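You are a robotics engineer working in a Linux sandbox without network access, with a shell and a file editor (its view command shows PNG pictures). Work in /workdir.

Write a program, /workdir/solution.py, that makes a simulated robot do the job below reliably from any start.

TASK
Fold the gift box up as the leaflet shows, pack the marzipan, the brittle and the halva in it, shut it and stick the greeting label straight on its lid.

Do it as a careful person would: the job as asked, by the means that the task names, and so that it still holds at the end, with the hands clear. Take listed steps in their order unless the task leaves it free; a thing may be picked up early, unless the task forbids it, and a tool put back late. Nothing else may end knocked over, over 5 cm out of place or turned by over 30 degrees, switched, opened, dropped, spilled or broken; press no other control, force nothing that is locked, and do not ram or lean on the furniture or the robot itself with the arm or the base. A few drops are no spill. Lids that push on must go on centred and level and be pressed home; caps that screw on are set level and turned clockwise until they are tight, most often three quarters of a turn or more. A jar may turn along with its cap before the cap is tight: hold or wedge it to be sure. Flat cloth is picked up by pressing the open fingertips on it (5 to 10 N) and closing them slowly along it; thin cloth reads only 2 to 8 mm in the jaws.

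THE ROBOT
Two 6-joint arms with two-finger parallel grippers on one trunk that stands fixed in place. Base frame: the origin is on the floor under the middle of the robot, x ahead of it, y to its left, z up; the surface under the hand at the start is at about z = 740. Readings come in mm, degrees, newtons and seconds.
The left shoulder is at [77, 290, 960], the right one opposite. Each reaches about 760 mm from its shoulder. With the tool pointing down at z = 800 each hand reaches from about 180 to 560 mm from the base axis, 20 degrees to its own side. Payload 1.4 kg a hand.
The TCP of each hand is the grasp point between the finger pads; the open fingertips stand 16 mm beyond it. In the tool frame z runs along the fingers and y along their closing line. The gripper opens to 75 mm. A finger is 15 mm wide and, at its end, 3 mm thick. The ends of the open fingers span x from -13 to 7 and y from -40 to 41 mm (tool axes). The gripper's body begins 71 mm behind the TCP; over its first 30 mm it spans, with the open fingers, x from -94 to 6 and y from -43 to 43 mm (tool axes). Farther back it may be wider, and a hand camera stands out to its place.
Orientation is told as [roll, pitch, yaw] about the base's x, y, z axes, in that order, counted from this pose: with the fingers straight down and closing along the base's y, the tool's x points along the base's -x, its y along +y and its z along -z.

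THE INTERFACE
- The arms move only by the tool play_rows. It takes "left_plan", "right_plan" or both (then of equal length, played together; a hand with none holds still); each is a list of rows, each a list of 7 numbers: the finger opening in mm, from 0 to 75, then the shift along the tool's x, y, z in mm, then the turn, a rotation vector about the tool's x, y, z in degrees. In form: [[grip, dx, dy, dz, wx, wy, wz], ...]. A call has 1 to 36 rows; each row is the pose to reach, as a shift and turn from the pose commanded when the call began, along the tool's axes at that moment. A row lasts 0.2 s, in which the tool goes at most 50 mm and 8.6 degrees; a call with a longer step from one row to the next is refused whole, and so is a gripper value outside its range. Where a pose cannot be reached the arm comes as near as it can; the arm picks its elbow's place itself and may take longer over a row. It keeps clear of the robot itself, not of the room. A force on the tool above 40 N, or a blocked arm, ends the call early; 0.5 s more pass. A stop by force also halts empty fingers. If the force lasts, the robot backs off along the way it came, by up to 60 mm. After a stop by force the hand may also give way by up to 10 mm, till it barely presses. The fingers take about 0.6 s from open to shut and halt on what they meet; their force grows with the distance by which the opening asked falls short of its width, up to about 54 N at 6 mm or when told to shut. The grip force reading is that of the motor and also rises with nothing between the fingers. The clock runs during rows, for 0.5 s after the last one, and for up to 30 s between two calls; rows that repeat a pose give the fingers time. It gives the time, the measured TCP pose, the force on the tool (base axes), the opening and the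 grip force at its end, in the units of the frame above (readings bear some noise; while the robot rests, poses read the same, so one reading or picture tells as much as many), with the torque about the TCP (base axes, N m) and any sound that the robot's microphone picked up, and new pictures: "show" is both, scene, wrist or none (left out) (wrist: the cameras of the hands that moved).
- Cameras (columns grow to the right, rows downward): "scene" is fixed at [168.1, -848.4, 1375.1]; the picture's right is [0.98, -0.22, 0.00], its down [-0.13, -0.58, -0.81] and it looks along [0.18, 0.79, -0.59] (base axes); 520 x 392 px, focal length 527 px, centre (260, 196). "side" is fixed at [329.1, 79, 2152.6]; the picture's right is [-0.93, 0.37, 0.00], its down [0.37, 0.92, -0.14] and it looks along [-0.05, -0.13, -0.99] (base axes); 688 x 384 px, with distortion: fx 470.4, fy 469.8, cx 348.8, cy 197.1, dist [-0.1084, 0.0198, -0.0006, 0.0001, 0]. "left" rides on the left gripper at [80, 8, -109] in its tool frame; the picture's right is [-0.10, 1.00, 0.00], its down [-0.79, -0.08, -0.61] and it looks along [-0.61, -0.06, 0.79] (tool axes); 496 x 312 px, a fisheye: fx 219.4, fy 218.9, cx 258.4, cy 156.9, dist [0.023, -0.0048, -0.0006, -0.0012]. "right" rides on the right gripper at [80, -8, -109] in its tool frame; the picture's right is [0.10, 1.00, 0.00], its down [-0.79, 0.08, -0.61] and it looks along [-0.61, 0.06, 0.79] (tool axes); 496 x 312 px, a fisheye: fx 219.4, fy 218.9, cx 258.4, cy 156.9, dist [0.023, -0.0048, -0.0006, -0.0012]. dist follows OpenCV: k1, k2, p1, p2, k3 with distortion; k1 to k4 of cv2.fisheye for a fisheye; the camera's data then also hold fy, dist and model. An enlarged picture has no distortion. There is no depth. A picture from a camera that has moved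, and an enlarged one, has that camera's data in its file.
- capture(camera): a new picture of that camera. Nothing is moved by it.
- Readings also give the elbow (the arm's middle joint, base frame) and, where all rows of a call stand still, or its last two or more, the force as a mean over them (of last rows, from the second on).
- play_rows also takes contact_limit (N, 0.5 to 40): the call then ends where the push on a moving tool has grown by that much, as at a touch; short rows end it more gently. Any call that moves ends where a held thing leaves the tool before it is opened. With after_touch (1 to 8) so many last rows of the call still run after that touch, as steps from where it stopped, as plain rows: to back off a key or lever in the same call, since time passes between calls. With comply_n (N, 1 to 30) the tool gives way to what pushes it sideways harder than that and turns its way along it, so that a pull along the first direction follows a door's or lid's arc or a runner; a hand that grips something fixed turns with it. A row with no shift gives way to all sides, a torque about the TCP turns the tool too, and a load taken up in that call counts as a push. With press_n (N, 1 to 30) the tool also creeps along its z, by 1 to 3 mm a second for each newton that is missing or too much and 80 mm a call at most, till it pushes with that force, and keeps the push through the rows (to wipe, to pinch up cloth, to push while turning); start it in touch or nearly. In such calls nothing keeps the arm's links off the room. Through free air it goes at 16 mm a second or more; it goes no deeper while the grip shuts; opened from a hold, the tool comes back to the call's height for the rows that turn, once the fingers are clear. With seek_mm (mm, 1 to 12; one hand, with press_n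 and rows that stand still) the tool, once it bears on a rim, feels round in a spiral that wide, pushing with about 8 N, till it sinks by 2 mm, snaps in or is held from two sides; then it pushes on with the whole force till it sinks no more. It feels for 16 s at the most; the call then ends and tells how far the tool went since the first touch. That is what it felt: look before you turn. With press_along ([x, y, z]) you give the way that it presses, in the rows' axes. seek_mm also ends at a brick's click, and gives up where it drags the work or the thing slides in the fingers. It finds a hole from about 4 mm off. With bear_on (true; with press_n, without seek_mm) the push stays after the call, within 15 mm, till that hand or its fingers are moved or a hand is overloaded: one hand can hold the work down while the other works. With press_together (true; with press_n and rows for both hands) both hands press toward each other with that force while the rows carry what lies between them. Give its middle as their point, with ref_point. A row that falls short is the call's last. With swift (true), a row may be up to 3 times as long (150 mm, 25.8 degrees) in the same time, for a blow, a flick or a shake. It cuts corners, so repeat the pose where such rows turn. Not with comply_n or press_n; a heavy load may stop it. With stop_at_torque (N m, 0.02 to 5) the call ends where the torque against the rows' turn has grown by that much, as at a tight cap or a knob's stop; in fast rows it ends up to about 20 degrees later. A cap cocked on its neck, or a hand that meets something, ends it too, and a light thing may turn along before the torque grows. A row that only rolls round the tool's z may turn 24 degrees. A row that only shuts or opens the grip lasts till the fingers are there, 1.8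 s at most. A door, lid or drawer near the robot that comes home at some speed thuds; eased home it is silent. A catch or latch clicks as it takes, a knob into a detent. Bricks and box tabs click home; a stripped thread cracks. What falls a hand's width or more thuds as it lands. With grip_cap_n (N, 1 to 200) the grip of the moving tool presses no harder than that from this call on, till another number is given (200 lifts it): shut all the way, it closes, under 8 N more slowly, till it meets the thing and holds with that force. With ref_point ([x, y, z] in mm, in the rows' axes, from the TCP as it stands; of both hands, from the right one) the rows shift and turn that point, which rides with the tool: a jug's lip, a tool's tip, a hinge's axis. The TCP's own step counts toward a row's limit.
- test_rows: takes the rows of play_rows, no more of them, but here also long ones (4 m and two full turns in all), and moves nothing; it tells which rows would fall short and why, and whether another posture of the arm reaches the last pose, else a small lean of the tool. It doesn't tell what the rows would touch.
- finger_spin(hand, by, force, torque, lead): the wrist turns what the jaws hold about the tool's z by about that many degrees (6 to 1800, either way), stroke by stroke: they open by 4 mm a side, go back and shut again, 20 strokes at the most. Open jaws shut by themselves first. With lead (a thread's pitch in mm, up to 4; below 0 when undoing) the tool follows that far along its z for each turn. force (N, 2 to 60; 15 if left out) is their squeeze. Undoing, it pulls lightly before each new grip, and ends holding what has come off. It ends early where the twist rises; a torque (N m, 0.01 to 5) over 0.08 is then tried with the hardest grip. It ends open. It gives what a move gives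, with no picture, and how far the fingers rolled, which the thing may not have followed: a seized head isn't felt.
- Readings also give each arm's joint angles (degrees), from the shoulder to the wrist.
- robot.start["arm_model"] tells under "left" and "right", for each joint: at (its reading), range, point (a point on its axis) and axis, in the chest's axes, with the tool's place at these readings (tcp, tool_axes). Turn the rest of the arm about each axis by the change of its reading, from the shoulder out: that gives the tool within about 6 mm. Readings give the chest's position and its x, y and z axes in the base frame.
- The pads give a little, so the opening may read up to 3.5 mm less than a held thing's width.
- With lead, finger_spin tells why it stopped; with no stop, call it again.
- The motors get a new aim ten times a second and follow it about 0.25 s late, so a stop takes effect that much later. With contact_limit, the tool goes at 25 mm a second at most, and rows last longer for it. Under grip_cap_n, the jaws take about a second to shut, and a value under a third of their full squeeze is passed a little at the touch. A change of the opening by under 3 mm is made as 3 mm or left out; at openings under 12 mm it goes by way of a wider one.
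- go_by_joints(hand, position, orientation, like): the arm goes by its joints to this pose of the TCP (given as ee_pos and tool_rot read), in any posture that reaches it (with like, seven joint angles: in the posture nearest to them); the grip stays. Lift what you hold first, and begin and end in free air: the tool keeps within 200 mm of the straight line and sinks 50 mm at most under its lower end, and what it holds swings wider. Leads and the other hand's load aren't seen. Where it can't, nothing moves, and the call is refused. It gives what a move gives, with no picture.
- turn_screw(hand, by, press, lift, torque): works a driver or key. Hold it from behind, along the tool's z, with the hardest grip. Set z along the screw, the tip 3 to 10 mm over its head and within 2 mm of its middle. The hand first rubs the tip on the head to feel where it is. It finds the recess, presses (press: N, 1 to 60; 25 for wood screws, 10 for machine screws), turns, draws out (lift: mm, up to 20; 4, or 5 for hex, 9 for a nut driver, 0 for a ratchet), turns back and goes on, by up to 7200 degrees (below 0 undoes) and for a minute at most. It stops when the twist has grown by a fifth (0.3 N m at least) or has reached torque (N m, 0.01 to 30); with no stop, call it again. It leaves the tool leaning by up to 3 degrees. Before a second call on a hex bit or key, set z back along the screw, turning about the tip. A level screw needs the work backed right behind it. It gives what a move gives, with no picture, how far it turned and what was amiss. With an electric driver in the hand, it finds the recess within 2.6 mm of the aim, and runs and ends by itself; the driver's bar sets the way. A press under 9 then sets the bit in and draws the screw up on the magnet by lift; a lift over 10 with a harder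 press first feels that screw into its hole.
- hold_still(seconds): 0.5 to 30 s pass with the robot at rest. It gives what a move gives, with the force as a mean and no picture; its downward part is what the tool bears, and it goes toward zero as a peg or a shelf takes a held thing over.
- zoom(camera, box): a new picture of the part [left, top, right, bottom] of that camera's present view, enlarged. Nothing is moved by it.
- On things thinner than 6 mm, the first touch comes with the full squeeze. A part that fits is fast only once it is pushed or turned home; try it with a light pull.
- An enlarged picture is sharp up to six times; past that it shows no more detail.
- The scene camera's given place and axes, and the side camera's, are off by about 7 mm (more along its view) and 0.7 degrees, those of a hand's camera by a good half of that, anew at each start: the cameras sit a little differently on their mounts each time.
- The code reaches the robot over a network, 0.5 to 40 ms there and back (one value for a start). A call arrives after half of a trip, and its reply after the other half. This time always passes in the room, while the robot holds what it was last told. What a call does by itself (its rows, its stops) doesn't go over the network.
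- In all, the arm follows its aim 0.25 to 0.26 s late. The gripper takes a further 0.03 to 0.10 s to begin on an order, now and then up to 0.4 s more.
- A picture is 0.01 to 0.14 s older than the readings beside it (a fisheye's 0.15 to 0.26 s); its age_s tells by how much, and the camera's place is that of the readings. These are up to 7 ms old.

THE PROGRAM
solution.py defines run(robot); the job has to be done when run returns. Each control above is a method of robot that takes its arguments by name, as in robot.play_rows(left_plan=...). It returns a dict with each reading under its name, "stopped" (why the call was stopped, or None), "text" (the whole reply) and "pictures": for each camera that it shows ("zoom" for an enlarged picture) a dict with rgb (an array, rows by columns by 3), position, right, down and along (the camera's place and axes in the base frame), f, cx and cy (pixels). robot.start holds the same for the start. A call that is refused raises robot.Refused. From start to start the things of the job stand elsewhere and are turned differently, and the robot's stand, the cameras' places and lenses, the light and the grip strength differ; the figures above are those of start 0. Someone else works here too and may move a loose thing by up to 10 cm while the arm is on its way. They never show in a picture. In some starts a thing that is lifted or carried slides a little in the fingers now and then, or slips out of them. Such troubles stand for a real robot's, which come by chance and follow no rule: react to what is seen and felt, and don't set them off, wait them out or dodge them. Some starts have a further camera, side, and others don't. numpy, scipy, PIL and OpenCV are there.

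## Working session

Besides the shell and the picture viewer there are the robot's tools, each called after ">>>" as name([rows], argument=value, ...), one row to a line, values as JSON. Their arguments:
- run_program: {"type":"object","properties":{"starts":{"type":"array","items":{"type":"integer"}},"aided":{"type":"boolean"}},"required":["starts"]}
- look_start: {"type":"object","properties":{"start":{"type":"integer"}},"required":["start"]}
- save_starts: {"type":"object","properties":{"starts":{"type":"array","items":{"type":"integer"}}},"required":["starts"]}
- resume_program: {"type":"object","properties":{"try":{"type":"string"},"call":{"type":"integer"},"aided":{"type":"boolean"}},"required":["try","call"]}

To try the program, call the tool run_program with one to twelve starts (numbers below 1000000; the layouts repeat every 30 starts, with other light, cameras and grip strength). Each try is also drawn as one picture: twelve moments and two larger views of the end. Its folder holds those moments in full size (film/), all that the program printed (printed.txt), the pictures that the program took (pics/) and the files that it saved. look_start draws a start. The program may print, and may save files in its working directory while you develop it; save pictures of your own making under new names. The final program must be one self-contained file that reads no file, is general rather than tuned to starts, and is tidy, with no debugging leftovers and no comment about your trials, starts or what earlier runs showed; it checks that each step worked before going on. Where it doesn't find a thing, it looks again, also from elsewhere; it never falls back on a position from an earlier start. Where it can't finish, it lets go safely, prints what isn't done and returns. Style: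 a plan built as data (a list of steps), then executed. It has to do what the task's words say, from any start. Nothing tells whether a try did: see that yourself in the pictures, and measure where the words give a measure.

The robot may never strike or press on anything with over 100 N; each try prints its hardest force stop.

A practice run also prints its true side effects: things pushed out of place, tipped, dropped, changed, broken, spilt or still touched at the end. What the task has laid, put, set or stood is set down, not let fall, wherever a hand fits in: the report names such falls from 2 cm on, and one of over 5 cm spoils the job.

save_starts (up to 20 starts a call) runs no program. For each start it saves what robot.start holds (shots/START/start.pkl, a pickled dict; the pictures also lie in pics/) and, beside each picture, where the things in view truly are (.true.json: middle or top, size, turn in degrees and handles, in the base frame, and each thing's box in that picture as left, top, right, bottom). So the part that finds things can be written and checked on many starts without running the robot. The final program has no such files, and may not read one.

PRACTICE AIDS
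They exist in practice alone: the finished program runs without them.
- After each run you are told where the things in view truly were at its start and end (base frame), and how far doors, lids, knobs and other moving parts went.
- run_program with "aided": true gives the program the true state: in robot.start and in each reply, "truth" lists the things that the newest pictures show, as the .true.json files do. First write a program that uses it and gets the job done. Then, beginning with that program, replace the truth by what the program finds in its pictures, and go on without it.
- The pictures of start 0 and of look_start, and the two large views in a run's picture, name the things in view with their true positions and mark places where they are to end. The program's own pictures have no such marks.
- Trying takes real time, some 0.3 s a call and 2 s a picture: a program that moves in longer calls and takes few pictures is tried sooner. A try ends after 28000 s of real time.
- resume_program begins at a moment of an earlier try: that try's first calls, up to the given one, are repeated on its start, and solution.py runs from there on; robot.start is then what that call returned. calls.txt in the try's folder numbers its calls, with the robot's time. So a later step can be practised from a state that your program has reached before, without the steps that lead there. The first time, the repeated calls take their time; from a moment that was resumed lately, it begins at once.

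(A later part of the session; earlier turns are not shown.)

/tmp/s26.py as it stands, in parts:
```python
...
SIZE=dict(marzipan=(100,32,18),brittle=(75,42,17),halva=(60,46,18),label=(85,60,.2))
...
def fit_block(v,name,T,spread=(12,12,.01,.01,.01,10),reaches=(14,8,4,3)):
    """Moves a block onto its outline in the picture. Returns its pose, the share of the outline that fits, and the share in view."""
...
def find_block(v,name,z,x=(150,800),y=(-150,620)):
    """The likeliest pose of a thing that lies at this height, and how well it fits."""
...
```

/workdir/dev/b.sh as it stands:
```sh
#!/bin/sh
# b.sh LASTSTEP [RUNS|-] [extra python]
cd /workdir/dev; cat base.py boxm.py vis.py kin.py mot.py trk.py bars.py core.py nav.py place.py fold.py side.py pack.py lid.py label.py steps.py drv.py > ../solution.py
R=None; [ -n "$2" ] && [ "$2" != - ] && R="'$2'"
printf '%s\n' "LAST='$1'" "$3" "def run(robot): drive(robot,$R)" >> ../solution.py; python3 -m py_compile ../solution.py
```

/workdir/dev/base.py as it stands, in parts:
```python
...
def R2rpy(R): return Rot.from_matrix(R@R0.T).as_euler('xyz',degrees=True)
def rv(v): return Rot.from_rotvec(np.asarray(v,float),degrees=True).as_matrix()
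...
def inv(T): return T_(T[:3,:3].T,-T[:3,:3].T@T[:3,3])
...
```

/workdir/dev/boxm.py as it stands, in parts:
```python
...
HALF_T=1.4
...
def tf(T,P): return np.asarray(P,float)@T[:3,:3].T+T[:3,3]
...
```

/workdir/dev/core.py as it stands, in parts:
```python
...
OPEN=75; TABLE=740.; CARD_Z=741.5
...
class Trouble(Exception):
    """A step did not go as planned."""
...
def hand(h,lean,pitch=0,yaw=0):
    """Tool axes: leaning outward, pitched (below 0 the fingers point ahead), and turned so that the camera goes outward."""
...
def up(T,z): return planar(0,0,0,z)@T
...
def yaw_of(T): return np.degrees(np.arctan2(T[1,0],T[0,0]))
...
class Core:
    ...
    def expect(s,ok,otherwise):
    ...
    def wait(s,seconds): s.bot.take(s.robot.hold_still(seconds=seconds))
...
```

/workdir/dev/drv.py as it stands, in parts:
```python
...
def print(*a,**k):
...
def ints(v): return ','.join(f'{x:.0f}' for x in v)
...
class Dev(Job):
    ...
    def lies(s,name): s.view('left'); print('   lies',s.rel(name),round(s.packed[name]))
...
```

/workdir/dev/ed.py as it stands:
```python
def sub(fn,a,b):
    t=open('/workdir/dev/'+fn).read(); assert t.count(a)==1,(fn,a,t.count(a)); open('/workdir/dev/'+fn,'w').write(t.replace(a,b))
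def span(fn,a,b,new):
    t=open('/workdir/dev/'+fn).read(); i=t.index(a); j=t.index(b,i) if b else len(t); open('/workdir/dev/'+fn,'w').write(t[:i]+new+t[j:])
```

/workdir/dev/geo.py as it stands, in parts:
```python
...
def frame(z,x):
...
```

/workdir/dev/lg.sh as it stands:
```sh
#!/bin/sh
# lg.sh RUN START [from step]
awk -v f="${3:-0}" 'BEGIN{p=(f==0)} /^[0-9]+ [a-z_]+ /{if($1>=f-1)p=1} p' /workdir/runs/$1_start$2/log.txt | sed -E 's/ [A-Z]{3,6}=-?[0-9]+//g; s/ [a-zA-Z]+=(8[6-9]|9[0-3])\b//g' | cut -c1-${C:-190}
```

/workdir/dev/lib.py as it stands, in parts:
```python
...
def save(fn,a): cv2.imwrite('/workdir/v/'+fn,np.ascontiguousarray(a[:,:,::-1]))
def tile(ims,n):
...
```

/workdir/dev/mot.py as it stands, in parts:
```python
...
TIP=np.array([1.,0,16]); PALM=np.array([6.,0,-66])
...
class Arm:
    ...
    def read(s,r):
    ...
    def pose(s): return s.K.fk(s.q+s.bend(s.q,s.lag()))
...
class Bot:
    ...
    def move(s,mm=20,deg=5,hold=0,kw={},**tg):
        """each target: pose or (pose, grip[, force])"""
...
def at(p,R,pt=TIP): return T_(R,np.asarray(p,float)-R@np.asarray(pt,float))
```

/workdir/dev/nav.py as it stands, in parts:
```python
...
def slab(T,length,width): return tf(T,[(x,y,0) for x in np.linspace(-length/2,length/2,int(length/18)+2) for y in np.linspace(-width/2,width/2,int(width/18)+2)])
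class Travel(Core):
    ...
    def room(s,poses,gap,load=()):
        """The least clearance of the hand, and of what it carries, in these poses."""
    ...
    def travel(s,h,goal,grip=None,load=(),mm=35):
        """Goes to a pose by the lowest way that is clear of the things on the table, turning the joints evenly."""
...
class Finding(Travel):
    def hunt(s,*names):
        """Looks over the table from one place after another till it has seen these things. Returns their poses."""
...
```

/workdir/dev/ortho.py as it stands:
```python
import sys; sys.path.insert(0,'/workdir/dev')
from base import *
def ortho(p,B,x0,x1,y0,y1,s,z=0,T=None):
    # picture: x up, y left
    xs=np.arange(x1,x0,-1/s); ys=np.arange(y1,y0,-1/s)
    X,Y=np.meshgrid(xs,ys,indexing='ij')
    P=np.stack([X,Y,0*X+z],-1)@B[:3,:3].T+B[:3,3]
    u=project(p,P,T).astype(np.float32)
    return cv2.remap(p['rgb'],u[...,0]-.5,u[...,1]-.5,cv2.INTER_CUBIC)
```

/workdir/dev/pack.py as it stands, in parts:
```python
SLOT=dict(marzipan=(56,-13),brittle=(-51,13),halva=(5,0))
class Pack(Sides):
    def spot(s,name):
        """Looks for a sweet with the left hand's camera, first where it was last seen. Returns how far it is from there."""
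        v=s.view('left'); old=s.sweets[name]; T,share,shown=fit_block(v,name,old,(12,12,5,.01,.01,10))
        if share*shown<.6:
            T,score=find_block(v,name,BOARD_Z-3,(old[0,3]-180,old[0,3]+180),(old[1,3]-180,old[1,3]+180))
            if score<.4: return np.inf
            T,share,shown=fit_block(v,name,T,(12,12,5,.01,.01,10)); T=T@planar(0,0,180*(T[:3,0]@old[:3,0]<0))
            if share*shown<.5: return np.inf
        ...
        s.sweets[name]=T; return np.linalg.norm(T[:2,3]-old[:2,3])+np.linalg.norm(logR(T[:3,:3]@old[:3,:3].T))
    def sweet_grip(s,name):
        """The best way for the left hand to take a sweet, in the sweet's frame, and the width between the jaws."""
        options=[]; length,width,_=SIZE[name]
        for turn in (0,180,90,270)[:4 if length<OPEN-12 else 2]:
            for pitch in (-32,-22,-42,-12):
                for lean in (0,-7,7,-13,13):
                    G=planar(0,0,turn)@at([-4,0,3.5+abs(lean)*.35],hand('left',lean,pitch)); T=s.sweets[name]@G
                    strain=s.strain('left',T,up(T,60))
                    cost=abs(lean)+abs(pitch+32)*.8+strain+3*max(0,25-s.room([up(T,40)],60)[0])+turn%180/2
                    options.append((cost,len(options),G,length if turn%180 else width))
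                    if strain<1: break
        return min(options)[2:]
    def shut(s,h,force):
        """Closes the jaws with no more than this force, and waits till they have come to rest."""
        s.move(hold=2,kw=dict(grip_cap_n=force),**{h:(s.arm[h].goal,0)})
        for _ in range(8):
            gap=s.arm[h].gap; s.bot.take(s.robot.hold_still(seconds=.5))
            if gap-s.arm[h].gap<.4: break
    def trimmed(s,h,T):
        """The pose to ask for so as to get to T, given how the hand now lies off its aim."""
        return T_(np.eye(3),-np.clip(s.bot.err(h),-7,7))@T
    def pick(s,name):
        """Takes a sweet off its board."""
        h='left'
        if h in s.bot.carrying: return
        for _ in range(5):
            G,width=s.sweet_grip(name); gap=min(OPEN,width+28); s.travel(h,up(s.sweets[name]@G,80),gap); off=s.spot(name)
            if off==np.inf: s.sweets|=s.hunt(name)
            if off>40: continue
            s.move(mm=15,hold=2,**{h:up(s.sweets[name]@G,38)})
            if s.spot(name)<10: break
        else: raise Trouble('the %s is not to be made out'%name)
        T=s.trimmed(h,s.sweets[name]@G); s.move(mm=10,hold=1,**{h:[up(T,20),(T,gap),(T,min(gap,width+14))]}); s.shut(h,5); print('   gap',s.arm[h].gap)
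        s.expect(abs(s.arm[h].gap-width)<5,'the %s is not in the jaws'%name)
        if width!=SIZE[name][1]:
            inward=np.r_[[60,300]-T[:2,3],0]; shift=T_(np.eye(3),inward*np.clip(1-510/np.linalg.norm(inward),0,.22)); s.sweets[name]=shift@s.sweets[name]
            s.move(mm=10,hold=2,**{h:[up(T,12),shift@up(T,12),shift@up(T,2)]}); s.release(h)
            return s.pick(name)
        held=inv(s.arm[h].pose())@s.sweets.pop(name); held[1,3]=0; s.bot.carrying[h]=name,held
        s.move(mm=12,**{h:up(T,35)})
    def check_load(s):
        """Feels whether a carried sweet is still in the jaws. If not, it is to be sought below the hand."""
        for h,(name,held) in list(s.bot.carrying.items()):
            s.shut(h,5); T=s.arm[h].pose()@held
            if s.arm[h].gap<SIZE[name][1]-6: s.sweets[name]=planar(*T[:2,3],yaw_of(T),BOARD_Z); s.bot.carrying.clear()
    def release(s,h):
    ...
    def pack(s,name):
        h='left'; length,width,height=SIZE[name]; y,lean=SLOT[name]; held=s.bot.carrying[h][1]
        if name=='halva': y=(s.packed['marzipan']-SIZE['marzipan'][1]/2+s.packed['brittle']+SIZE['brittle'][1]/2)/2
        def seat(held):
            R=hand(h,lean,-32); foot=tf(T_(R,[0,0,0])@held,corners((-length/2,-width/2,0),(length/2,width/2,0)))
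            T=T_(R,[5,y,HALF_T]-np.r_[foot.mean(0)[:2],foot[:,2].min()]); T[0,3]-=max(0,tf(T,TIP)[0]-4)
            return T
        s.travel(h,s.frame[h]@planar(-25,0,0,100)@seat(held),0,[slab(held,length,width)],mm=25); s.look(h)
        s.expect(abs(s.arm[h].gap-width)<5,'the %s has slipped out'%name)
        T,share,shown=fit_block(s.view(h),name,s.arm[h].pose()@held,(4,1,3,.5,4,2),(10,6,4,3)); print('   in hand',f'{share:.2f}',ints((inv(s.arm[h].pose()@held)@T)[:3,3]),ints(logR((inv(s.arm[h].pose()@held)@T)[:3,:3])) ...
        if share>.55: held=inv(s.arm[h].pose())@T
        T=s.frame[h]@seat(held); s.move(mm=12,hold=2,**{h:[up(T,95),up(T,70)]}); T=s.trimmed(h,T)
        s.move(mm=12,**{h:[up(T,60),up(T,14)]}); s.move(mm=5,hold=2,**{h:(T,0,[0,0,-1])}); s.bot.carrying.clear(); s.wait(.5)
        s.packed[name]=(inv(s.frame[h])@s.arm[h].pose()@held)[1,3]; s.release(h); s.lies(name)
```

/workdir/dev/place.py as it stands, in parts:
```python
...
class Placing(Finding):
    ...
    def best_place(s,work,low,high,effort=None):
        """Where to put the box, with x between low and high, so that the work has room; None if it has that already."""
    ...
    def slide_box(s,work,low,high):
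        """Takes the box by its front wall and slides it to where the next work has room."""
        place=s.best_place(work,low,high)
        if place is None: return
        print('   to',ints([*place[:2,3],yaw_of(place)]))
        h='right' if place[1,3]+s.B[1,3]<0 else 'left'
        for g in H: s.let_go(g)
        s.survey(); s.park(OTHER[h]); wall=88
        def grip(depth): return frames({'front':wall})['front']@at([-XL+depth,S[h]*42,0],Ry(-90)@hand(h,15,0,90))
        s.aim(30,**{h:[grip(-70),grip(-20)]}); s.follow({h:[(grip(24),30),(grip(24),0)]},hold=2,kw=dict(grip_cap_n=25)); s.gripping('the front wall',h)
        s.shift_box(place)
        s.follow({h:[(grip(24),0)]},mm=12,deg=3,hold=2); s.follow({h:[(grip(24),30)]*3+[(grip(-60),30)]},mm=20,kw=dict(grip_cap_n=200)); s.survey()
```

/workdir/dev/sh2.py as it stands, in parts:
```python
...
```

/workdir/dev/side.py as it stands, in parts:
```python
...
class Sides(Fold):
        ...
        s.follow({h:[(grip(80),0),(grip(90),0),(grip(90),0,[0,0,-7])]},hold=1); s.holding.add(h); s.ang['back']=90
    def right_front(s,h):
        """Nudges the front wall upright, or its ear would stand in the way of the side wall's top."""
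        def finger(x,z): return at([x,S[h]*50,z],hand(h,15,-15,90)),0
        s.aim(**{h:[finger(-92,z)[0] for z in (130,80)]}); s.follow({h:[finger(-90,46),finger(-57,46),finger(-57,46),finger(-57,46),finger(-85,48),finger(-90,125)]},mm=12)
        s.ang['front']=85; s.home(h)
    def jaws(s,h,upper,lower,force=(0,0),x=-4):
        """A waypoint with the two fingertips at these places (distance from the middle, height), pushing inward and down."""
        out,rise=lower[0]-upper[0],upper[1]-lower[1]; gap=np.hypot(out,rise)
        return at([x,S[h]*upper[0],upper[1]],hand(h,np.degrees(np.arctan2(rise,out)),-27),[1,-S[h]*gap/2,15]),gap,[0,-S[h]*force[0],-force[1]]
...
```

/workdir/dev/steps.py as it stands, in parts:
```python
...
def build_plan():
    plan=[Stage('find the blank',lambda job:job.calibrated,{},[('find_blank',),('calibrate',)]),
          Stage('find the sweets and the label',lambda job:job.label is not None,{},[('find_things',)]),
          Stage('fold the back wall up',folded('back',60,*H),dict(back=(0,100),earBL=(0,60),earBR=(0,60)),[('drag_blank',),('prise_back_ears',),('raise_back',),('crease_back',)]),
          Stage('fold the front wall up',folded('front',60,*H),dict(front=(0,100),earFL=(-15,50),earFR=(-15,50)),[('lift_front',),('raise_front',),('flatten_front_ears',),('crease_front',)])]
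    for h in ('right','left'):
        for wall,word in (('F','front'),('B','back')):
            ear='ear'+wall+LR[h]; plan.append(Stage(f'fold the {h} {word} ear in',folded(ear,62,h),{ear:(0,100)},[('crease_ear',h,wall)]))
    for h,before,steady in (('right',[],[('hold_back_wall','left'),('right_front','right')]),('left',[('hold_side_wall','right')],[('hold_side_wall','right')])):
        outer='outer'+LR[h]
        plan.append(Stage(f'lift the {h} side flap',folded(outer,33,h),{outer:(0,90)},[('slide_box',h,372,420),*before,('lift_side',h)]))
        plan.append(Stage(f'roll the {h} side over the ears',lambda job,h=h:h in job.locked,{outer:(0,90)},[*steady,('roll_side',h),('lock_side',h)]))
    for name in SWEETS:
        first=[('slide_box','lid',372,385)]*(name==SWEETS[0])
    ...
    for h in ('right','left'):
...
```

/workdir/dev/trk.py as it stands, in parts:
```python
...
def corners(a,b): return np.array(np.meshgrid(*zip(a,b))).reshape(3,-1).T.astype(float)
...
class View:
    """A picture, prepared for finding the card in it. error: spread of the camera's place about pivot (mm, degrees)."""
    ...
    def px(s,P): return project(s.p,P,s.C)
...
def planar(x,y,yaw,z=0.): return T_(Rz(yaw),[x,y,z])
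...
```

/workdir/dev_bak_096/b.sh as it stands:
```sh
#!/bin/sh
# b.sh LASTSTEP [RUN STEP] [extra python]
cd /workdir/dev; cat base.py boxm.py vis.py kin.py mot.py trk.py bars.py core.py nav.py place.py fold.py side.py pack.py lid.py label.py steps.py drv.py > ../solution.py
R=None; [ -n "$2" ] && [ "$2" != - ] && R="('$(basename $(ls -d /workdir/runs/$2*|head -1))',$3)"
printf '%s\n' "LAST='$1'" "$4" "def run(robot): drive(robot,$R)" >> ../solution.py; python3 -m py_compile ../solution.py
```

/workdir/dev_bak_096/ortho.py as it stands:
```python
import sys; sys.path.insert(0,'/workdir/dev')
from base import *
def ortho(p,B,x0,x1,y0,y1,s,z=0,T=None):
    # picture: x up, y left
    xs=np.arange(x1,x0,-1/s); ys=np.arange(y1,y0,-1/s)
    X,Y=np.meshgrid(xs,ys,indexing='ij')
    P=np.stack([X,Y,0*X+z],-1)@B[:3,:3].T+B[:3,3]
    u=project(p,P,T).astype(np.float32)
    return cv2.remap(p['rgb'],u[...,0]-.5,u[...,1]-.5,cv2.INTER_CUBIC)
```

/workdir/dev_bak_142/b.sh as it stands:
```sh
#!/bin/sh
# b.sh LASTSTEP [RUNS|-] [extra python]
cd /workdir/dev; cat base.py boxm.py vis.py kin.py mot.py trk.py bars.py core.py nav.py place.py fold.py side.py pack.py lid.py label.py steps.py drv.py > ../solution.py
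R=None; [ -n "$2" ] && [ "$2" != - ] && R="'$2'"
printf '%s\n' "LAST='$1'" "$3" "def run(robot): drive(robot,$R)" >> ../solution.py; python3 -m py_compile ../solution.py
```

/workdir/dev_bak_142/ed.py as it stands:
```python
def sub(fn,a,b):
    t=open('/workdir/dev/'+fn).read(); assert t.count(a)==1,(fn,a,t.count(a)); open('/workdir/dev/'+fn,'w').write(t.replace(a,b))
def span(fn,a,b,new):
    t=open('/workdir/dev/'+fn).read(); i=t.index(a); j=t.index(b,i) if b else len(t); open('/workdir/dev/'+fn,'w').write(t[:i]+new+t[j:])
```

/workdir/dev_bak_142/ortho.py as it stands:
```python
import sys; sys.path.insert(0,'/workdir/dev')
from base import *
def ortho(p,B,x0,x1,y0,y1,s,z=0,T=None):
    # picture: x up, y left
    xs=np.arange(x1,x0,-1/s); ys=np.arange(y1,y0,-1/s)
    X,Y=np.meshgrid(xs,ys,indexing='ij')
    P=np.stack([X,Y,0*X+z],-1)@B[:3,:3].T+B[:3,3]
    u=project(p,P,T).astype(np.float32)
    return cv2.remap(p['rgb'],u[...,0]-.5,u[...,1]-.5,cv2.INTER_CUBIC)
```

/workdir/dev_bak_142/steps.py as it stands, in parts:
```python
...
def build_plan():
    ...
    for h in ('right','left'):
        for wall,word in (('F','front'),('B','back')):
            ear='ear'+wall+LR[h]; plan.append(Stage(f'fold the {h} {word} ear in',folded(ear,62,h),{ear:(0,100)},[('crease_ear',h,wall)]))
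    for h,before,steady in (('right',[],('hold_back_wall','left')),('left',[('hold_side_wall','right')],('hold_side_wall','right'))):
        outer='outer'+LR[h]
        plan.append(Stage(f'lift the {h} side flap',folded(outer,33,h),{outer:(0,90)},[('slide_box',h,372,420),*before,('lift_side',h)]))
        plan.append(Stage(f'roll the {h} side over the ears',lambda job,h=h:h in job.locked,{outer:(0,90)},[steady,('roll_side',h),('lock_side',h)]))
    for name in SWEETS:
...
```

```bash
cd /workdir; cat runs/152_start3/log.txt | cut -c1-170 | sed -E 's/ -?[0-9]+,-?[0-9]+,74,-?[0-9]+,0//; s/ [A-Z]{3,6}=-?[0-9]+//g' | tail -n +5
```

```text
   hold 0.6 -1.4 -3,2,19
   mv 212 394,-73,22 r:-10,-221,31 e-2,-1,-3 F-4,3,19 F1,-0,2  back=68 front=84 innerR=1 outerR=0 topR=1
   mv 216 395,-73,22 r:-10,-220,1 e-2,-1,-2 F-2,3,19 F-1,-1,8  back=68 front=84 innerR=1 outerR=0 topR=1
   mv 219 395,-73,22 r:-14,-164,36 e-7,2,-1 F-4,2,20 F7,-3,-3  back=68 front=84 innerR=10 outerR=14 topR=33
   mv 223 395,-73,22 r:-13,-169,30 e-8,6,-1 F-4,2,20 F-7,2,2  back=68 front=84 innerR=19 outerR=12 topR=37
   mv 226 395,-73,22 r:-12,-96,86 e-5,2,-9 F-4,3,20 F4,-1,-7  back=68 front=84 innerR=-2 outerR=88 topR=6
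   mv 230 395,-74,22 r:-7,-198,133 e1,-3,-3 F-3,3,19 F-7,-0,-2  back=68 front=84 innerR=6 outerR=46 topR=17
18 lift_side right @ 230 395,-74,22,0 back=68 earBL=87 earFL=79 earFR=90 front=84 innerR=6 outerR=46 topR=17
   mv 233 395,-74,22 l:-13,64,116 e4,-6,1 F-2,0,-2 F-8,1,-2  back=68 front=84 innerR=6 outerR=46 topR=17
   mv 236 395,-74,22 l:21,99,102 e-2,2,-2 F0,-2,2 F-7,0,-1  back=68 innerR=6 outerR=46 topR=17
   mv 240 395,-69,22 l:44,98,42 e0,1,-1 F-2,1,1 F-6,1,-1  back=68 innerR=6 topR=17
   mv 243 392,-73,23 l:23,98,30 e-6,-1,-3 F4,-2,5 F-6,1,-2  back=90 innerR=6 topR=17
19 hold_back_wall left @ 243 392,-73,23,0 back=90 earBL=88 earFL=79 innerR=6 topR=17
   mv 246 392,-73,23 r:-95,-52,77 e-2,-3,-3 F2,-2,5 F-1,1,3  back=90 front=84
   HITCH row 6 (row 6: the arm would meet the other arm; short by 7.0 mm and 0.0 degrees) 353,-151,805
   mv 251 393,-73,24 r:-90,-49,127 e-0,1,2 F2,-1,4 F-1,1,-4  back=90 front=85
   mv 254 394,-72,24 r:-28,-167,184 e-0,-5,-2 F1,-2,5 F-8,-1,-3  back=90 front=85 innerR=6
20 right_front right @ 255 394,-72,24,0 back=90 earBL=88 earFL=79 front=85 innerR=6
   mv 259 390,-68,22 r:-2,-83,17 e0,5,5 F-0,-1,5 F-0,0,9  innerR=64 outerR=90 topR=97
   mv 262 390,-68,22 r:-1,-93,17 e2,3,4 F0,-1,4 F0,2,13  innerR=105 outerR=90 topR=75
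   gap 8.6
21 roll_side right @ 263 390,-68,22,0 earBL=89 earBR=90 earFL=79 earFR=90 innerR=105 outerR=90 topR=76
   HEARD 264 click, click
   mv 266 392,-69,23 r:17,-93,10 e-6,0,-3 F1,-0,5 F-1,1,5  innerR=99 outerR=90 topR=81
   mv 270 392,-69,23 r:24,-95,24 e2,1,0 F-0,-0,5 F-1,2,-5  innerR=99 outerR=90 topR=81
   mv 273 392,-69,23 r:-2,-96,113 e8,2,3 F0,0,5 F-1,0,-3  innerR=99 outerR=90 topR=81
   mv 276 393,-70,22 l:-16,88,135 e4,-6,0 F1,1,-3 F-1,1,-4  innerR=99 outerR=90 topR=81
   mv 279 393,-70,22 l:-26,161,177 e-1,-0,-2 r:-28,-162,185 e-2,-0,-1 F-6,3,-3 F-8,0,-2  innerR=99 outerR=90 topR=81
22 lock_side right @ 281 393,-70,22,0 earBL=87 earBR=90 earFL=79 earFR=90 innerR=99 outerR=90 topR=81
```

```bash
cd /workdir; cat > /tmp/e.py <<'E'
exec(open('/workdir/dev/ed.py').read())
span('side.py',"    def right_front(","    def jaws(","")
sub('steps.py',"(('right',[],[('hold_back_wall','left'),('right_front','right')]),('left',[('hold_side_wall','right')],[('hold_side_wall','right')]))","(('right',[],('hold_back_wall','left')),('left',[('hold_side_wall','right')],('hold_side_wall','right')))")
sub('steps.py',"[*steady,('roll_side',h)","[steady,('roll_side',h)")
sub('place.py','''"""Takes the box by its front wall and slides it to where the next work has room."""
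        place=s.best_place(work,low,high)
        if place is None: return
''','''"""Takes the box by its front wall, which also sets that wall upright, and slides it to where the next work has room."""
        place=s.best_place(work,low,high)
        if place is None and s.locked: return
        if place is None: place=s.B
''')
sub('place.py',"wall=88","wall=91")
E
python3 /tmp/e.py; C=200 dev/lg.sh 143 5 27 | head -30; C=200 dev/lg.sh 143 17 27 | head -40
```

```text
26 slide_box lid @ 277 359,-21,6,0 innerR=94
27 park right @ 278 359,-21,6,0
   found marzipan=0.00
   found marzipan=0.82
   found marzipan=0.00
   found marzipan=0.78
   found marzipan=0.00
   found marzipan=0.86
   found marzipan=0.00
   found marzipan=0.81
   found marzipan=0.00
   found marzipan=0.85
pack the marzipan: the marzipan is not to be made out
29 recover @ 315 359,-21,6,0 innerR=94
30 slide_box lid @ 315 359,-21,6,0 innerR=94
31 park right @ 316 359,-21,6,0
   found marzipan=0.00
   found marzipan=0.85
   found marzipan=0.00
   found marzipan=0.85
   found marzipan=0.00
   found marzipan=0.81
   found marzipan=0.00
   found marzipan=0.81
   found marzipan=0.00
   found marzipan=0.70
pack the marzipan: the marzipan is not to be made out
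33 recover @ 353 359,-21,6,0 innerR=94
34 slide_box lid @ 353 359,-21,6,0 innerR=94
35 park right @ 354 359,-21,6,0
26 lock_side left @ 279 365,0,0,0 innerL=97 innerR=95 topL=83 topR=84
   to 372,-20,5
27 slide_box lid @ 291 364,-21,5,0 innerL=97 innerR=95 topL=83 topR=84
28 park right @ 292 364,-21,5,0 innerL=97 topL=83 topR=84
   spot marzipan 0.96 1.00 1,5,1
   spot marzipan 0.95 1.00 1,-0,1
   gap 34.2
   HITCH stopped in row 3 (left hand): the held thing left the tool; the commanded pose is now the measured one 508,284,805
pack the marzipan: stopped in row 3 (left hand): the held thing left the tool; the commanded pose is now the measured one
30 recover @ 312 364,-21,5,0 innerL=97 innerR=95 topL=83 topR=84
31 slide_box lid @ 312 364,-21,5,0 innerL=97 innerR=95 topL=83 topR=84
32 park right @ 313 364,-21,5,0 innerL=97 topL=83 topR=84
   spot marzipan 0.93 1.00 -3,-2,-5
   spot marzipan 0.84 1.00 3,0,-1
   gap 34.2
   HITCH stopped in row 3 (left hand): the held thing left the tool; the commanded pose is now the measured one 506,288,800
pack the marzipan: stopped in row 3 (left hand): the held thing left the tool; the commanded pose is now the measured one
34 recover @ 333 364,-21,5,0 innerL=97 innerR=95 topL=83 topR=84
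35 slide_box lid @ 333 364,-21,5,0 innerL=97 innerR=95 topL=83 topR=84
36 park right @ 334 364,-21,5,0 innerL=97 topL=83 topR=84
   spot marzipan 0.95 1.00 -3,3,-0
   spot marzipan 0.95 1.00 1,-1,0
   gap 33.8
   HITCH stopped in row 3 (left hand): the held thing left the tool; the commanded pose is now the measured one 507,279,805
pack the marzipan: stopped in row 3 (left hand): the held thing left the tool; the commanded pose is now the measured one
```

```bash
cd /workdir; dev/b.sh pick 143 'PEEK=0; MAXT=0
_s=Pack.shut
def ss(s,h,f):
    s.peek("pre",cam="left",size=80); _s(s,h,f); s.peek("shut",cam="left",size=80); t=s.robot.things["marzipan"]; print("   true",t["centre"],t["yaw"],t["size"],"tip",tf(s.arm[h].pose(),TIP),R2rpy(s.arm[h].pose()[:3,:3]),s.arm[h].gap,s.bot.r["left_grip_force"],s.bot.r["left_wrist_force"])
    for g in (6.5,10,25):
        _s(s,h,g); print("   ",g,s.arm[h].gap,s.bot.r["left_grip_force"]); s.peek(str(g),cam="left",size=80)
Pack.shut=ss'
```

```text
(no output)
```

>>> resume_program(try="143_start17", call=292, aided=true)

```text
start 17: the program ran to its end; ended at 688 s after 29 calls; force stops 1, the hardest at 40 N; side effects: eid marzipan is still touched; picture: runs/153_start17/film.png
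truly, at the start (base frame, mm): gift box middle [317.0, 89.0, 741.0], turned -98.0 degrees; marzipan middle [505.0, 296.0, 757.0], turned 37.0 degrees; gift box inside top [321.0, 88.0, 743.0], turned -98.0 degrees; brittle middle [451.0, 358.0, 756.0], turned 41.0 degrees; halva middle [397.0, 420.0, 757.0], turned 45.0 degrees; greeting label middle [489.0, -292.0, 815.0], turned -121.0 degrees; gift box right outer wall middle [299.0, -40.0, 741.0], turned to 0.0 degrees (shut 90.0, open 0.0); gift box right wall top middle [294.0, -75.0, 741.0], turned to 0.0 degrees (shut 90.0, open 0.0); gift box left wall top middle [341.0, 252.0, 741.0], turned to 0.0 degrees (shut 90.0, open 0.0); gift box right front ear middle [209.0, -19.0, 741.0], turned to -0.0 degrees (shut 90.0, open 0.0); gift box left inner wall middle [346.0, 286.0, 741.0], turned to 0.0 degrees (shut 90.0, open 0.0); gift box left front ear middle [244.0, 223.0, 741.0], turned to -0.0 degrees (shut 90.0, open 0.0); gift box left outer wall middle [336.0, 217.0, 741.0], turned to 0.0 degrees (shut 90.0, open 0.0); gift box right inner wall middle [289.0, -109.0, 741.0], turned to 0.0 degrees (shut 90.0, open 0.0); gift box right back ear middle [391.0, -46.0, 741.0], turned to 0.0 degrees (shut 90.0, open 0.0); gift box front wall middle [226.0, 102.0, 741.0], turned to 0.0 degrees (shut 90.0, open 0.0)
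truly, at the end (base frame, mm): gift box middle [364.0, -21.0, 741.0], turned -85.0 degrees; marzipan middle [503.0, 295.0, 784.0], turned 36.0 degrees; gift box inside top [368.0, -20.0, 743.0], turned -85.0 degrees; brittle middle [451.0, 358.0, 756.0], turned 41.0 degrees; halva middle [398.0, 420.0, 757.0], turned 45.0 degrees; greeting label middle [489.0, -292.0, 815.0], turned -121.0 degrees; sweets board middle [451.0, 358.0, 744.0], turned 41.0 degrees; gift box right lid wing middle [437.0, -125.0, 865.0], turned to -0.3 degrees (shut 90.0, open 0.0); gift box right wall top middle [372.0, -115.0, 805.0], turned to 84.0 degrees (shut 90.0, open 0.0); gift box left lid wing middle [417.0, 95.0, 865.0], turned to -0.5 degrees (shut 90.0, open 0.0); gift box right outer wall middle [373.0, -119.0, 773.0], turned to 89.6 degrees (shut 90.0, open 0.0); gift box right front ear middle [338.0, -118.0, 772.0], turned to 89.5 degrees (shut 90.0, open 0.0); gift box right inner wall middle [372.0, -112.0, 774.0], turned to 95.3 degrees (shut 90.0, open 0.0); gift box right back ear middle [407.0, -112.0, 772.0], turned to 89.5 degrees (shut 90.0, open 0.0); gift box left back ear middle [389.0, 77.0, 772.0], turned to 89.5 degrees (shut 90.0, open 0.0); label feeder middle [524.0, -313.0, 777.0], turned -121.0 degrees
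truly, parts that move: gift box right outer wall turns from 90 (shut) to 0 (open) degrees: 0 at the start, 0 to 90.5 on the way, 89.6 at the end; gift box right wall top turns from 90 (shut) to 0 (open) degrees: 0 at the start, 0 to 87.3 on the way, 84 at the end; gift box left wall top turns from 90 (shut) to 0 (open) degrees: 0 at the start, 0 to 98.6 on the way, 82.6 at the end; gift box right front ear turns from 90 (shut) to 0 (open) degrees: -0 at the start, -0 to 90.1 on the way, 89.5 at the end; gift box left inner wall turns from 90 (shut) to 0 (open) degrees: 0 at the start, -2.4 to 109.1 on the way, 96.7 at the end; gift box left front ear turns from 90 (shut) to 0 (open) degrees: -0 at the start, -0 to 90 on the way, 89.5 at the end; gift box left outer wall turns from 90 (shut) to 0 (open) degrees: 0 at the start, -0.1 to 90.4 on the way, 89.6 at the end; gift box right inner wall turns from 90 (shut) to 0 (open) degrees: 0 at the start, -0.4 to 122.6 on the way, 95.3 at the end
END 29pick 321 []
```

```bash
cd /workdir; cat runs/153_start17/log.txt | cut -c1-190 ; W=400 N=4 python3 dev/sh2.py 153 p0,1,2,4
```

```text
   spot marzipan 0.96 1.00 0,5,2
   spot marzipan 0.95 1.00 1,-0,0
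   true [506.0, 295.0, 757.0] 37.0 [100.0, 32.0, 18.0] tip [513.1 290.3 757.8] [ 15.4 -31.2  28. ] 34.4 4.2 [-2.4, 0.0, 4.2]
    6.5 34.4 4.7
    10 34.0 10.0
    25 33.2 21.7
   gap 33.2
29 pick marzipan @ 321 364,-21,5,0 FRONT=89 BACK=89 OUTERL=88 TOPL=80 INNERL=94 EARFL=90 earBL=90 earBR=90 earFR=90 innerR=95 outerR=90 topR=84
```

View /workdir/v/a.png

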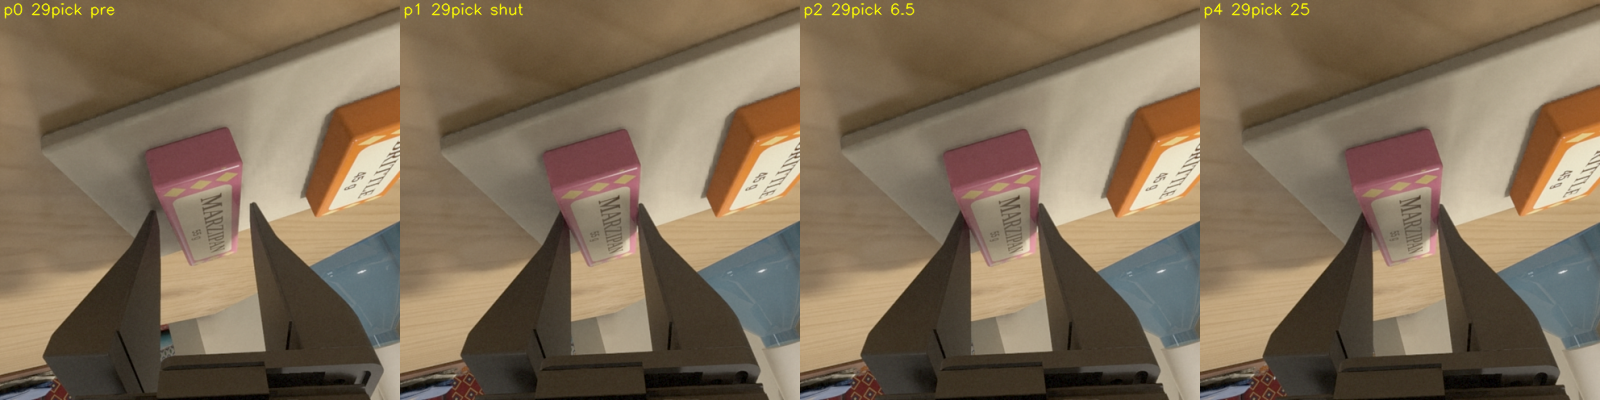

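```bash
cd /workdir; cat dev/lib.py | head -40 | cut -c1-200; sed -n 1,34p dev/trk.py | cut -c1-220;  sed -n 44,75p dev/trk.py | cut -c1-220
```

```text
import sys,glob
for f in ('base','boxm','vis','kin','mot','trk','bars'): exec(open(f'/workdir/dev/{f}.py').read())
exec(open('/workdir/dev/ortho.py').read().split('from base import *')[1])
def shot(i):
    d=pickle.load(open(f'/workdir/shots/{i}/start.pkl','rb')); T={}
    for f in glob.glob(f'/workdir/shots/{i}/pics/*.true.json'):
        for t in json.load(open(f))['things']: T[t['name']]=t
    return d,T
def boxT(T):
    b=T['gift box']; return T_(Rz(b['yaw']+90),np.array(b['centre'])+[0,0,.4])
def save(fn,a): cv2.imwrite('/workdir/v/'+fn,np.ascontiguousarray(a[:,:,::-1]))
def tile(ims,n):
    h=max(i.shape[0] for i in ims); w=max(i.shape[1] for i in ims)
    ims=[np.pad(i,((0,h-i.shape[0]),(0,w-i.shape[1]),(0,0))) for i in ims]
    while len(ims)%n: ims.append(0*ims[0])
    return np.vstack([np.hstack(ims[k:k+n]) for k in range(0,len(ims),n)])
def lastrun():
    import os
    return sorted(glob.glob('/workdir/runs/*'))[-1]
def loadrec(run):
    f=open((glob.glob(f'/workdir/runs/{run}*')[0] if run!='-' else lastrun())+'/rec.pkl','rb'); o=[]
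    while True:
        try: o.append(pickle.load(f))
        except EOFError: return o
class Replay:
    class Refused(Exception): pass
    def __init__(s,run): s.rec=loadrec(run); s.start=s.rec[0][2]; s.i=0
    def __getattr__(s,n):
        def f(**k):
            s.i+=1; assert s.rec[s.i][0]==n,(s.i,n,s.rec[s.i][0]); return s.rec[s.i][2]
        return f

def draw_edges(v,B,ang,z=1.):
    img=cv2.resize((255*(v.p['rgb']/255.)**.7).astype(np.uint8),None,fx=z,fy=z); L,k,u,n,card=v.edges(stack(B,ang),ang)
    for q,c in zip(u*z-.5,card): cv2.circle(img,(int(q[0]*4),int(q[1]*4)),2,(255,255,0) if c else (255,0,255),-1,cv2.LINE_AA,2)
    return img
NAMES=list(PANELS)
HULL={n:cv2.convexHull(p['poly'].astype(np.float32),clockwise=False)[:,0].astype(float) for n,p in PANELS.items()}
def half_planes(poly):
    d=np.roll(poly,-1,0)-poly; n=np.c_[d[:,1],-d[:,0]]/np.linalg.norm(d,axis=1)[:,None]
    return n,(n*poly).sum(1)
SIDES={n:half_planes(p) for n,p in HULL.items()}
def outside(name,P):
    n,c=SIDES[name]; return (P[...,:2]@n.T-c).max(-1)
def rims(step=3.):
    rows=[]
    for k,(name,p) in enumerate(PANELS.items()):
        for a,b in zip(p['poly'],np.roll(p['poly'],-1,0)):
            L=np.linalg.norm(b-a)
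            if L<6: continue
            d=(b-a)/L; n=np.array([d[1],-d[0]])
            for t in np.linspace(2.5,L-2.5,max(1,int(L/step))):
                q=a+d*t
                if abs(q[1])>227 and 19<abs(q[0])<45: continue
                joint=[max(k,j) for j,o in enumerate(NAMES) if (PANELS[o]['parent']==name or p['parent']==o) and outside(o,q+n)<0]
                rows.append([*q,0,*n,0,k,joint[0] if joint else -1])
    rows=np.array(rows); return rows[:,:3],rows[:,3:6],rows[:,6].astype(int),rows[:,7].astype(int)
RIM,RIM_OUT,RIM_PANEL,RIM_HINGE=rims()
def stack(B,ang):
    F=frames(ang); return B@np.array([F[n] for n in NAMES])
def carry(F,P,k): return np.einsum('nij,nj->ni',F[k,:3,:3],P)+F[k,:3,3]
def first_hit(F,eye,P,own):
    """how far along each ray from the eye through P (1 at P) it first meets a panel other than its own"""
    best=np.full(len(P),np.inf)
    for k,name in enumerate(NAMES):
        o=(eye-F[k,:3,3])@F[k,:3,:3]; d=(P-eye)@F[k,:3,:3]
        t=(np.sign(o[2])*HALF_T-o[2])/np.where(np.abs(d[:,2])<1e-9,1e-9,d[:,2])
        best=np.where((t>0)&(t<best)&(own!=k)&(outside(name,o+t[:,None]*d)<0),t,best)
    return best
def corners(a,b): return np.array(np.meshgrid(*zip(a,b))).reshape(3,-1).T.astype(float)
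            P=tf(T,np.vstack([part,(part[:,None]+part[None]).reshape(-1,3)/2])); d=P-C[:3,3]
            P=P[d@C[:3,2]>.1*np.linalg.norm(d,axis=1)]
            if len(P)>2:
                hull=cv2.convexHull(project(p,P,C).astype(np.int32)); cv2.fillConvexPoly(mask,hull,1); cv2.polylines(mask,[hull],True,1,7 if own else 17)
    return mask
class View:
    """A picture, prepared for finding the card in it. error: spread of the camera's place about pivot (mm, degrees)."""
    def __init__(s,p,C,hands=(),pivot=None,error=(4,1.2)):
        s.p,s.C,s.eye=p,C,C[:3,3]
        s.pivot=T_(np.eye(3),s.eye if pivot is None else pivot); s.error=np.repeat(error,3).astype(float)
        a=s.smooth=cv2.GaussianBlur(p["rgb"].astype(np.float32),(0,0),.8)
        s.green=np.log((a[...,1]+6)/(a[...,0]+6)); s.diff=a[...,1]-a[...,0]; s.light=np.log(a[...,1]+10)
        rows,cols=np.indices(a.shape[:2])
        s.free=1.-hand_mask(p,C,hands).astype(np.float32)
        if p.get('model')=='fisheye': s.free[np.hypot(cols-p['cx'],rows-p['cy'])>236]=0
    def px(s,P): return project(s.p,P,s.C)
    def shift(s,x): return s.pivot@delta(x)@inv(s.pivot)
    def edges(s,F,ang,which=None):
        """The rim points that should show: place on the panel, panel, pixel, outward normal, and whether card lies beyond."""
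        fold=np.array([ang.get(n,0.) for n in NAMES]+[0])[RIM_HINGE]
        use=(RIM_HINGE<0)|(fold>30)
        if which is not None: use&=np.isin(RIM_PANEL,which)
        k,N,fold,cut=RIM_PANEL[use],RIM_OUT[use],fold[use],RIM_HINGE[use]<0
        side=np.sign(np.einsum('nj,nj->n',s.eye-F[k,:3,3],F[k,:3,2]))
        L=RIM[use]+side[:,None]*[0,0,HALF_T]-N*(np.where(side>0,1.1,-.5)*HALF_T*np.tan(np.radians(np.minimum(fold,140))/2))[:,None]
        P=carry(F,L,k); u=s.px(P); far=np.linalg.norm(P-s.eye,axis=1)
        t=s.px(carry(F,L+np.cross([0,0,1],N),k))-u; n=np.c_[t[:,1],-t[:,0]]/(np.linalg.norm(t,axis=1)[:,None]+1e-9)
        scale=((s.px(carry(F,L+N,k))-u)*n).sum(1); n*=np.sign(scale)[:,None]; scale=np.abs(scale)
        band=((s.px(carry(F,L-side[:,None]*[0,0,2*HALF_T],k))-u)*n).sum(1)
        ok=(scale>.12)&((P-s.eye)@s.C[:3,2]>.2*far)&(sample(s.free,u[:,None])[:,0]>.99)&((1-first_hit(F,s.eye,P,k))*far<2.5)
        beyond=first_hit(F,s.eye,carry(F,L+N*(3/np.maximum(scale,.3))[:,None],k),k)
        card=np.isfinite(beyond)&~(cut&(band>1.2))
```

```bash
cd /workdir; cat > /tmp/v.py <<'E'
exec(open('/workdir/dev/lib.py').read())
V=pickle.load(open('/workdir/runs/143_start5/views.pkl','rb')); W=[v for v in V if v[0]=='28pick' and v[1]=='left'][:3]; ims=[]
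for step,cam,p,C,hands,th in W:
    v=View(p,C,[(*hands[h],h==cam) for h in H]); t=th['marzipan']; T=planar(*t['centre'][:2],t['yaw'],748)
    print(tf(hands['left'][0],TIP),R2rpy(hands['left'][0][:3,:3]),t['centre'],t['yaw'],fit_block(v,'marzipan',T,(12,12,5,.01,.01,10))[1:],find_block(v,'marzipan',745)[1])
    im=p['rgb'].copy(); im[v.free<.5]//=2
    for q in v.px(tf(T,corners((-50,-16,0),(50,16,18)))): cv2.circle(im,(int(q[0]),int(q[1])),2,(255,255,0),-1)
    ims.append(im)
save('a.png',tile(ims,3))
E
python3 /tmp/v.py
```

```text
[227.4 422.8 835.9] [-13.  -11.7  37.4] [218.0, 426.0, 757.0] -143.0 (np.float64(0.33783783783783783), np.float64(1.0)) 0.35135135135135137
[398.8 311.1 908. ] [ 13.8  -4.6 -71. ] [218.0, 426.0, 757.0] -143.0 (0, 0) 0
[400.  431.1 899.5] [ 13.7  -4.7 -70.7] [218.0, 426.0, 757.0] -143.0 (np.float64(0.8243243243243243), np.float64(1.0)) 0.7972972972972973
```

View /workdir/v/a.png

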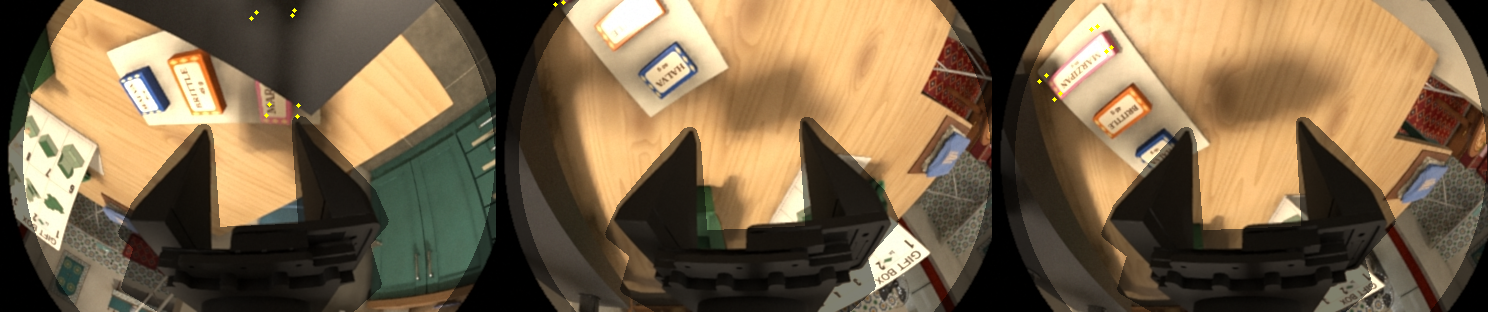

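```bash
cd /workdir; cat > /tmp/e.py <<'E'
exec(open('/workdir/dev/ed.py').read())
span('pack.py',"    def sweet_grip(","    def shut(",'''    def sweet_grip(s,name):
        """The best way for the left hand to take a sweet, in the sweet's frame; the width between the jaws; and whether it can be packed so."""
        options=[]; length,width,_=SIZE[name]; place=s.sweets[name]
        for turn,pitch in product((0,180,90,270)[:4 if length<OPEN-12 else 2],(-32,-22,-42,-10,2,14)):
            for lean in (0,-7,7,-13,13):
                G=planar(0,0,turn)@at([-4,0,3.5+abs(lean)*.25],hand('left',lean,pitch)); T=place@G; fit=turn%180==0 and pitch<-20
                strain=s.strain('left',T,up(T,60))+2*max(0,min(165-tf(T,CAMERA)[0],440-tf(T,CAMERA)[1]))
                cost=1.5*abs(lean)+abs(pitch+32)*.4+strain+3*max(0,25-s.room([up(T,40)],60)[0])+25*(not fit)+turn%180/6
                options.append((cost,len(options),G,length if turn%180 else width,fit))
                if strain<1: break
        return min(options)[2:]
''')
span('pack.py',"    def pick(","    def check_load(",'''    def grasp(s,name):
        """Takes a sweet up from where it lies. Returns whether it can be packed as it is held."""
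        h='left'
        for _ in range(5):
            G,width,fit=s.sweet_grip(name); gap=min(OPEN,width+28); s.travel(h,up(s.sweets[name]@G,80),gap); off=s.spot(name)
            if off==np.inf: s.sweets|=s.hunt(name)
            if off>40: continue
            s.move(mm=15,hold=2,**{h:up(s.sweets[name]@G,38)})
            if s.spot(name)<10: break
        else: raise Trouble('the %s is not to be made out'%name)
        T=s.trimmed(h,s.sweets[name]@G); s.move(mm=10,hold=1,**{h:[up(T,20),(T,gap),(T,min(gap,width+14))]}); s.shut(h,SWEET_GRIP); print('   gap',s.arm[h].gap,ints(R2rpy(G[:3,:3])),fit)
        s.expect(abs(s.arm[h].gap-width)<5,'the %s is not in the jaws'%name)
        held=inv(s.arm[h].pose())@s.sweets.pop(name); middle=tf(held,[0,0,SIZE[name][2]/2])*[1,0,1]
        across=held[:3,np.argmax(np.abs(held[1,:3]))]; square=rv(np.degrees(np.cross(across,[0,np.sign(across[1]),0])))
        s.bot.carrying[h]=name,at(middle,square@held[:3,:3],[0,0,SIZE[name][2]/2]); s.move(mm=12,**{h:up(T,35)})
        return fit
    def lower(s,h,T):
        """Sets the carried sweet down, the hand going straight down to this pose."""
        s.move(mm=12,hold=2,**{h:up(T,70)}); T=s.trimmed(h,T)
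        s.move(mm=12,**{h:[up(T,60),up(T,14)]}); s.move(mm=5,hold=2,**{h:(T,0,[0,0,-1])}); _,held=s.bot.carrying.pop(h); s.wait(.5)
        return s.arm[h].pose()@held
    def pick(s,name):
        """Takes a sweet. One that lies awkwardly is first laid beside the box, and taken again from there."""
        h='left'
        if h in s.bot.carrying or s.grasp(name): return
        held=s.bot.carrying[h][1]; T=min((s.frame[h]@planar(-15,168,turn,-HALF_T)@inv(held) for turn in (0,180)),key=lambda T:s.strain(h,T))
        s.travel(h,up(T,80),0,[slab(held,*SIZE[name][:2])],mm=25); T=s.lower(h,T); s.sweets[name]=planar(*T[:2,3],yaw_of(T),TABLE); s.release(h); s.grasp(name)
''')
sub('pack.py',"s.shut(h,5); T=s.arm[h].pose()@held","s.shut(h,SWEET_GRIP); T=s.arm[h].pose()@held")
span('pack.py',"        T=s.frame[h]@seat(held); s.move",None,'''        T=s.frame[h]@seat(held); s.bot.carrying[h]=name,held; s.move(mm=12,**{h:up(T,95)})
        s.packed[name]=(inv(s.frame[h])@s.lower(h,T))[1,3]; s.release(h); s.lies(name)
''')
sub('pack.py',"class Pack(","SWEET_GRIP=12; CAMERA=(80,0,-109)\nclass Pack(")
E
python3 /tmp/e.py; dev/b.sh "pack halva" 143 'PEEK=0; MAXT=1'
```

```text
(no output)
```

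>>> resume_program(try="143_start5", call=278, aided=true)

```text
start 5: the program ran to its end; ended at 799 s after 102 calls; force stops 1, the hardest at 40 N; side effects: none; picture: runs/154_start5/film.png
truly, at the start (base frame, mm): gift box middle [242.0, -21.0, 741.0], turned -92.0 degrees; marzipan middle [218.0, 426.0, 757.0], turned -143.0 degrees; gift box inside top [246.0, -21.0, 743.0], turned -92.0 degrees; brittle middle [271.0, 364.0, 756.0], turned -139.0 degrees; halva middle [324.0, 302.0, 757.0], turned -135.0 degrees; greeting label middle [380.0, -342.0, 815.0], turned -79.0 degrees; gift box back wall middle [336.0, -24.0, 741.0], turned to -0.0 degrees (shut 90.0, open 0.0); gift box right outer wall middle [239.0, -151.0, 741.0], turned to 0.0 degrees (shut 90.0, open 0.0); gift box front wall middle [150.0, -18.0, 741.0], turned to 0.0 degrees (shut 90.0, open 0.0); gift box right back ear middle [330.0, -146.0, 741.0], turned to 0.0 degrees (shut 90.0, open 0.0); gift box left outer wall middle [246.0, 109.0, 741.0], turned to 0.0 degrees (shut 90.0, open 0.0); gift box right wall top middle [238.0, -186.0, 741.0], turned to 0.0 degrees (shut 90.0, open 0.0); gift box left back ear middle [338.0, 99.0, 741.0], turned to 0.0 degrees (shut 90.0, open 0.0); gift box right front ear middle [147.0, -141.0, 741.0], turned to -0.0 degrees (shut 90.0, open 0.0); sweets board middle [271.0, 364.0, 744.0], turned -139.0 degrees; gift box lid middle [427.0, -27.0, 741.0], turned to -0.0 degrees (shut 90.0, open 0.0)
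truly, at the end (base frame, mm): gift box middle [361.0, -82.0, 741.0], turned -89.0 degrees; marzipan middle [363.0, -21.0, 752.0], turned 177.0 degrees; gift box inside top [365.0, -82.0, 743.0], turned -89.0 degrees; brittle middle [329.0, 107.0, 748.0], turned -175.0 degrees; halva middle [324.0, 302.0, 757.0], turned -135.0 degrees; greeting label middle [380.0, -342.0, 815.0], turned -79.0 degrees; gift box left outer wall middle [360.0, 17.0, 773.0], turned to 89.6 degrees (shut 90.0, open 0.0); gift box left wall top middle [360.0, 13.0, 805.0], turned to 87.0 degrees (shut 90.0, open 0.0); gift box left inner wall middle [360.0, 10.0, 774.0], turned to 92.3 degrees (shut 90.0, open 0.0); gift box left back ear middle [394.0, 14.0, 772.0], turned to 89.5 degrees (shut 90.0, open 0.0); gift box right lid wing middle [425.0, -191.0, 865.0], turned to -1.1 degrees (shut 90.0, open 0.0); gift box left lid wing middle [421.0, 29.0, 865.0], turned to 1.5 degrees (shut 90.0, open 0.0); label feeder middle [419.0, -334.0, 777.0], turned -79.0 degrees; gift box right wall top middle [363.0, -177.0, 805.0], turned to 85.8 degrees (shut 90.0, open 0.0); gift box front wall middle [300.0, -83.0, 773.0], turned to 90.3 degrees (shut 90.0, open 0.0); gift box right outer wall middle [363.0, -180.0, 773.0], turned to 89.6 degrees (shut 90.0, open 0.0)
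truly, parts that move: gift box back wall turns from 90 (shut) to 0 (open) degrees: -0 at the start, -0 to 138.2 on the way, 89.5 at the end; gift box right outer wall turns from 90 (shut) to 0 (open) degrees: 0 at the start, -0.1 to 90.4 on the way, 89.6 at the end; gift box front wall turns from 90 (shut) to 0 (open) degrees: 0 at the start, 0 to 134.2 on the way, 90.3 at the end; gift box right back ear turns from 90 (shut) to 0 (open) degrees: 0 at the start, -0.1 to 143.2 on the way, 89.5 at the end; gift box left outer wall turns from 90 (shut) to 0 (open) degrees: 0 at the start, -0.1 to 90.4 on the way, 89.6 at the end; gift box right wall top turns from 90 (shut) to 0 (open) degrees: 0 at the start, 0 to 89 on the way, 85.8 at the end; gift box left back ear turns from 90 (shut) to 0 (open) degrees: 0 at the start, -3.5 to 148 on the way, 89.5 at the end; gift box right front ear turns from 90 (shut) to 0 (open) degrees: -0 at the start, -4.1 to 147.2 on the way, 89.5 at the end
END 36recover 380 ['28pick@298', '35pick@377']
```

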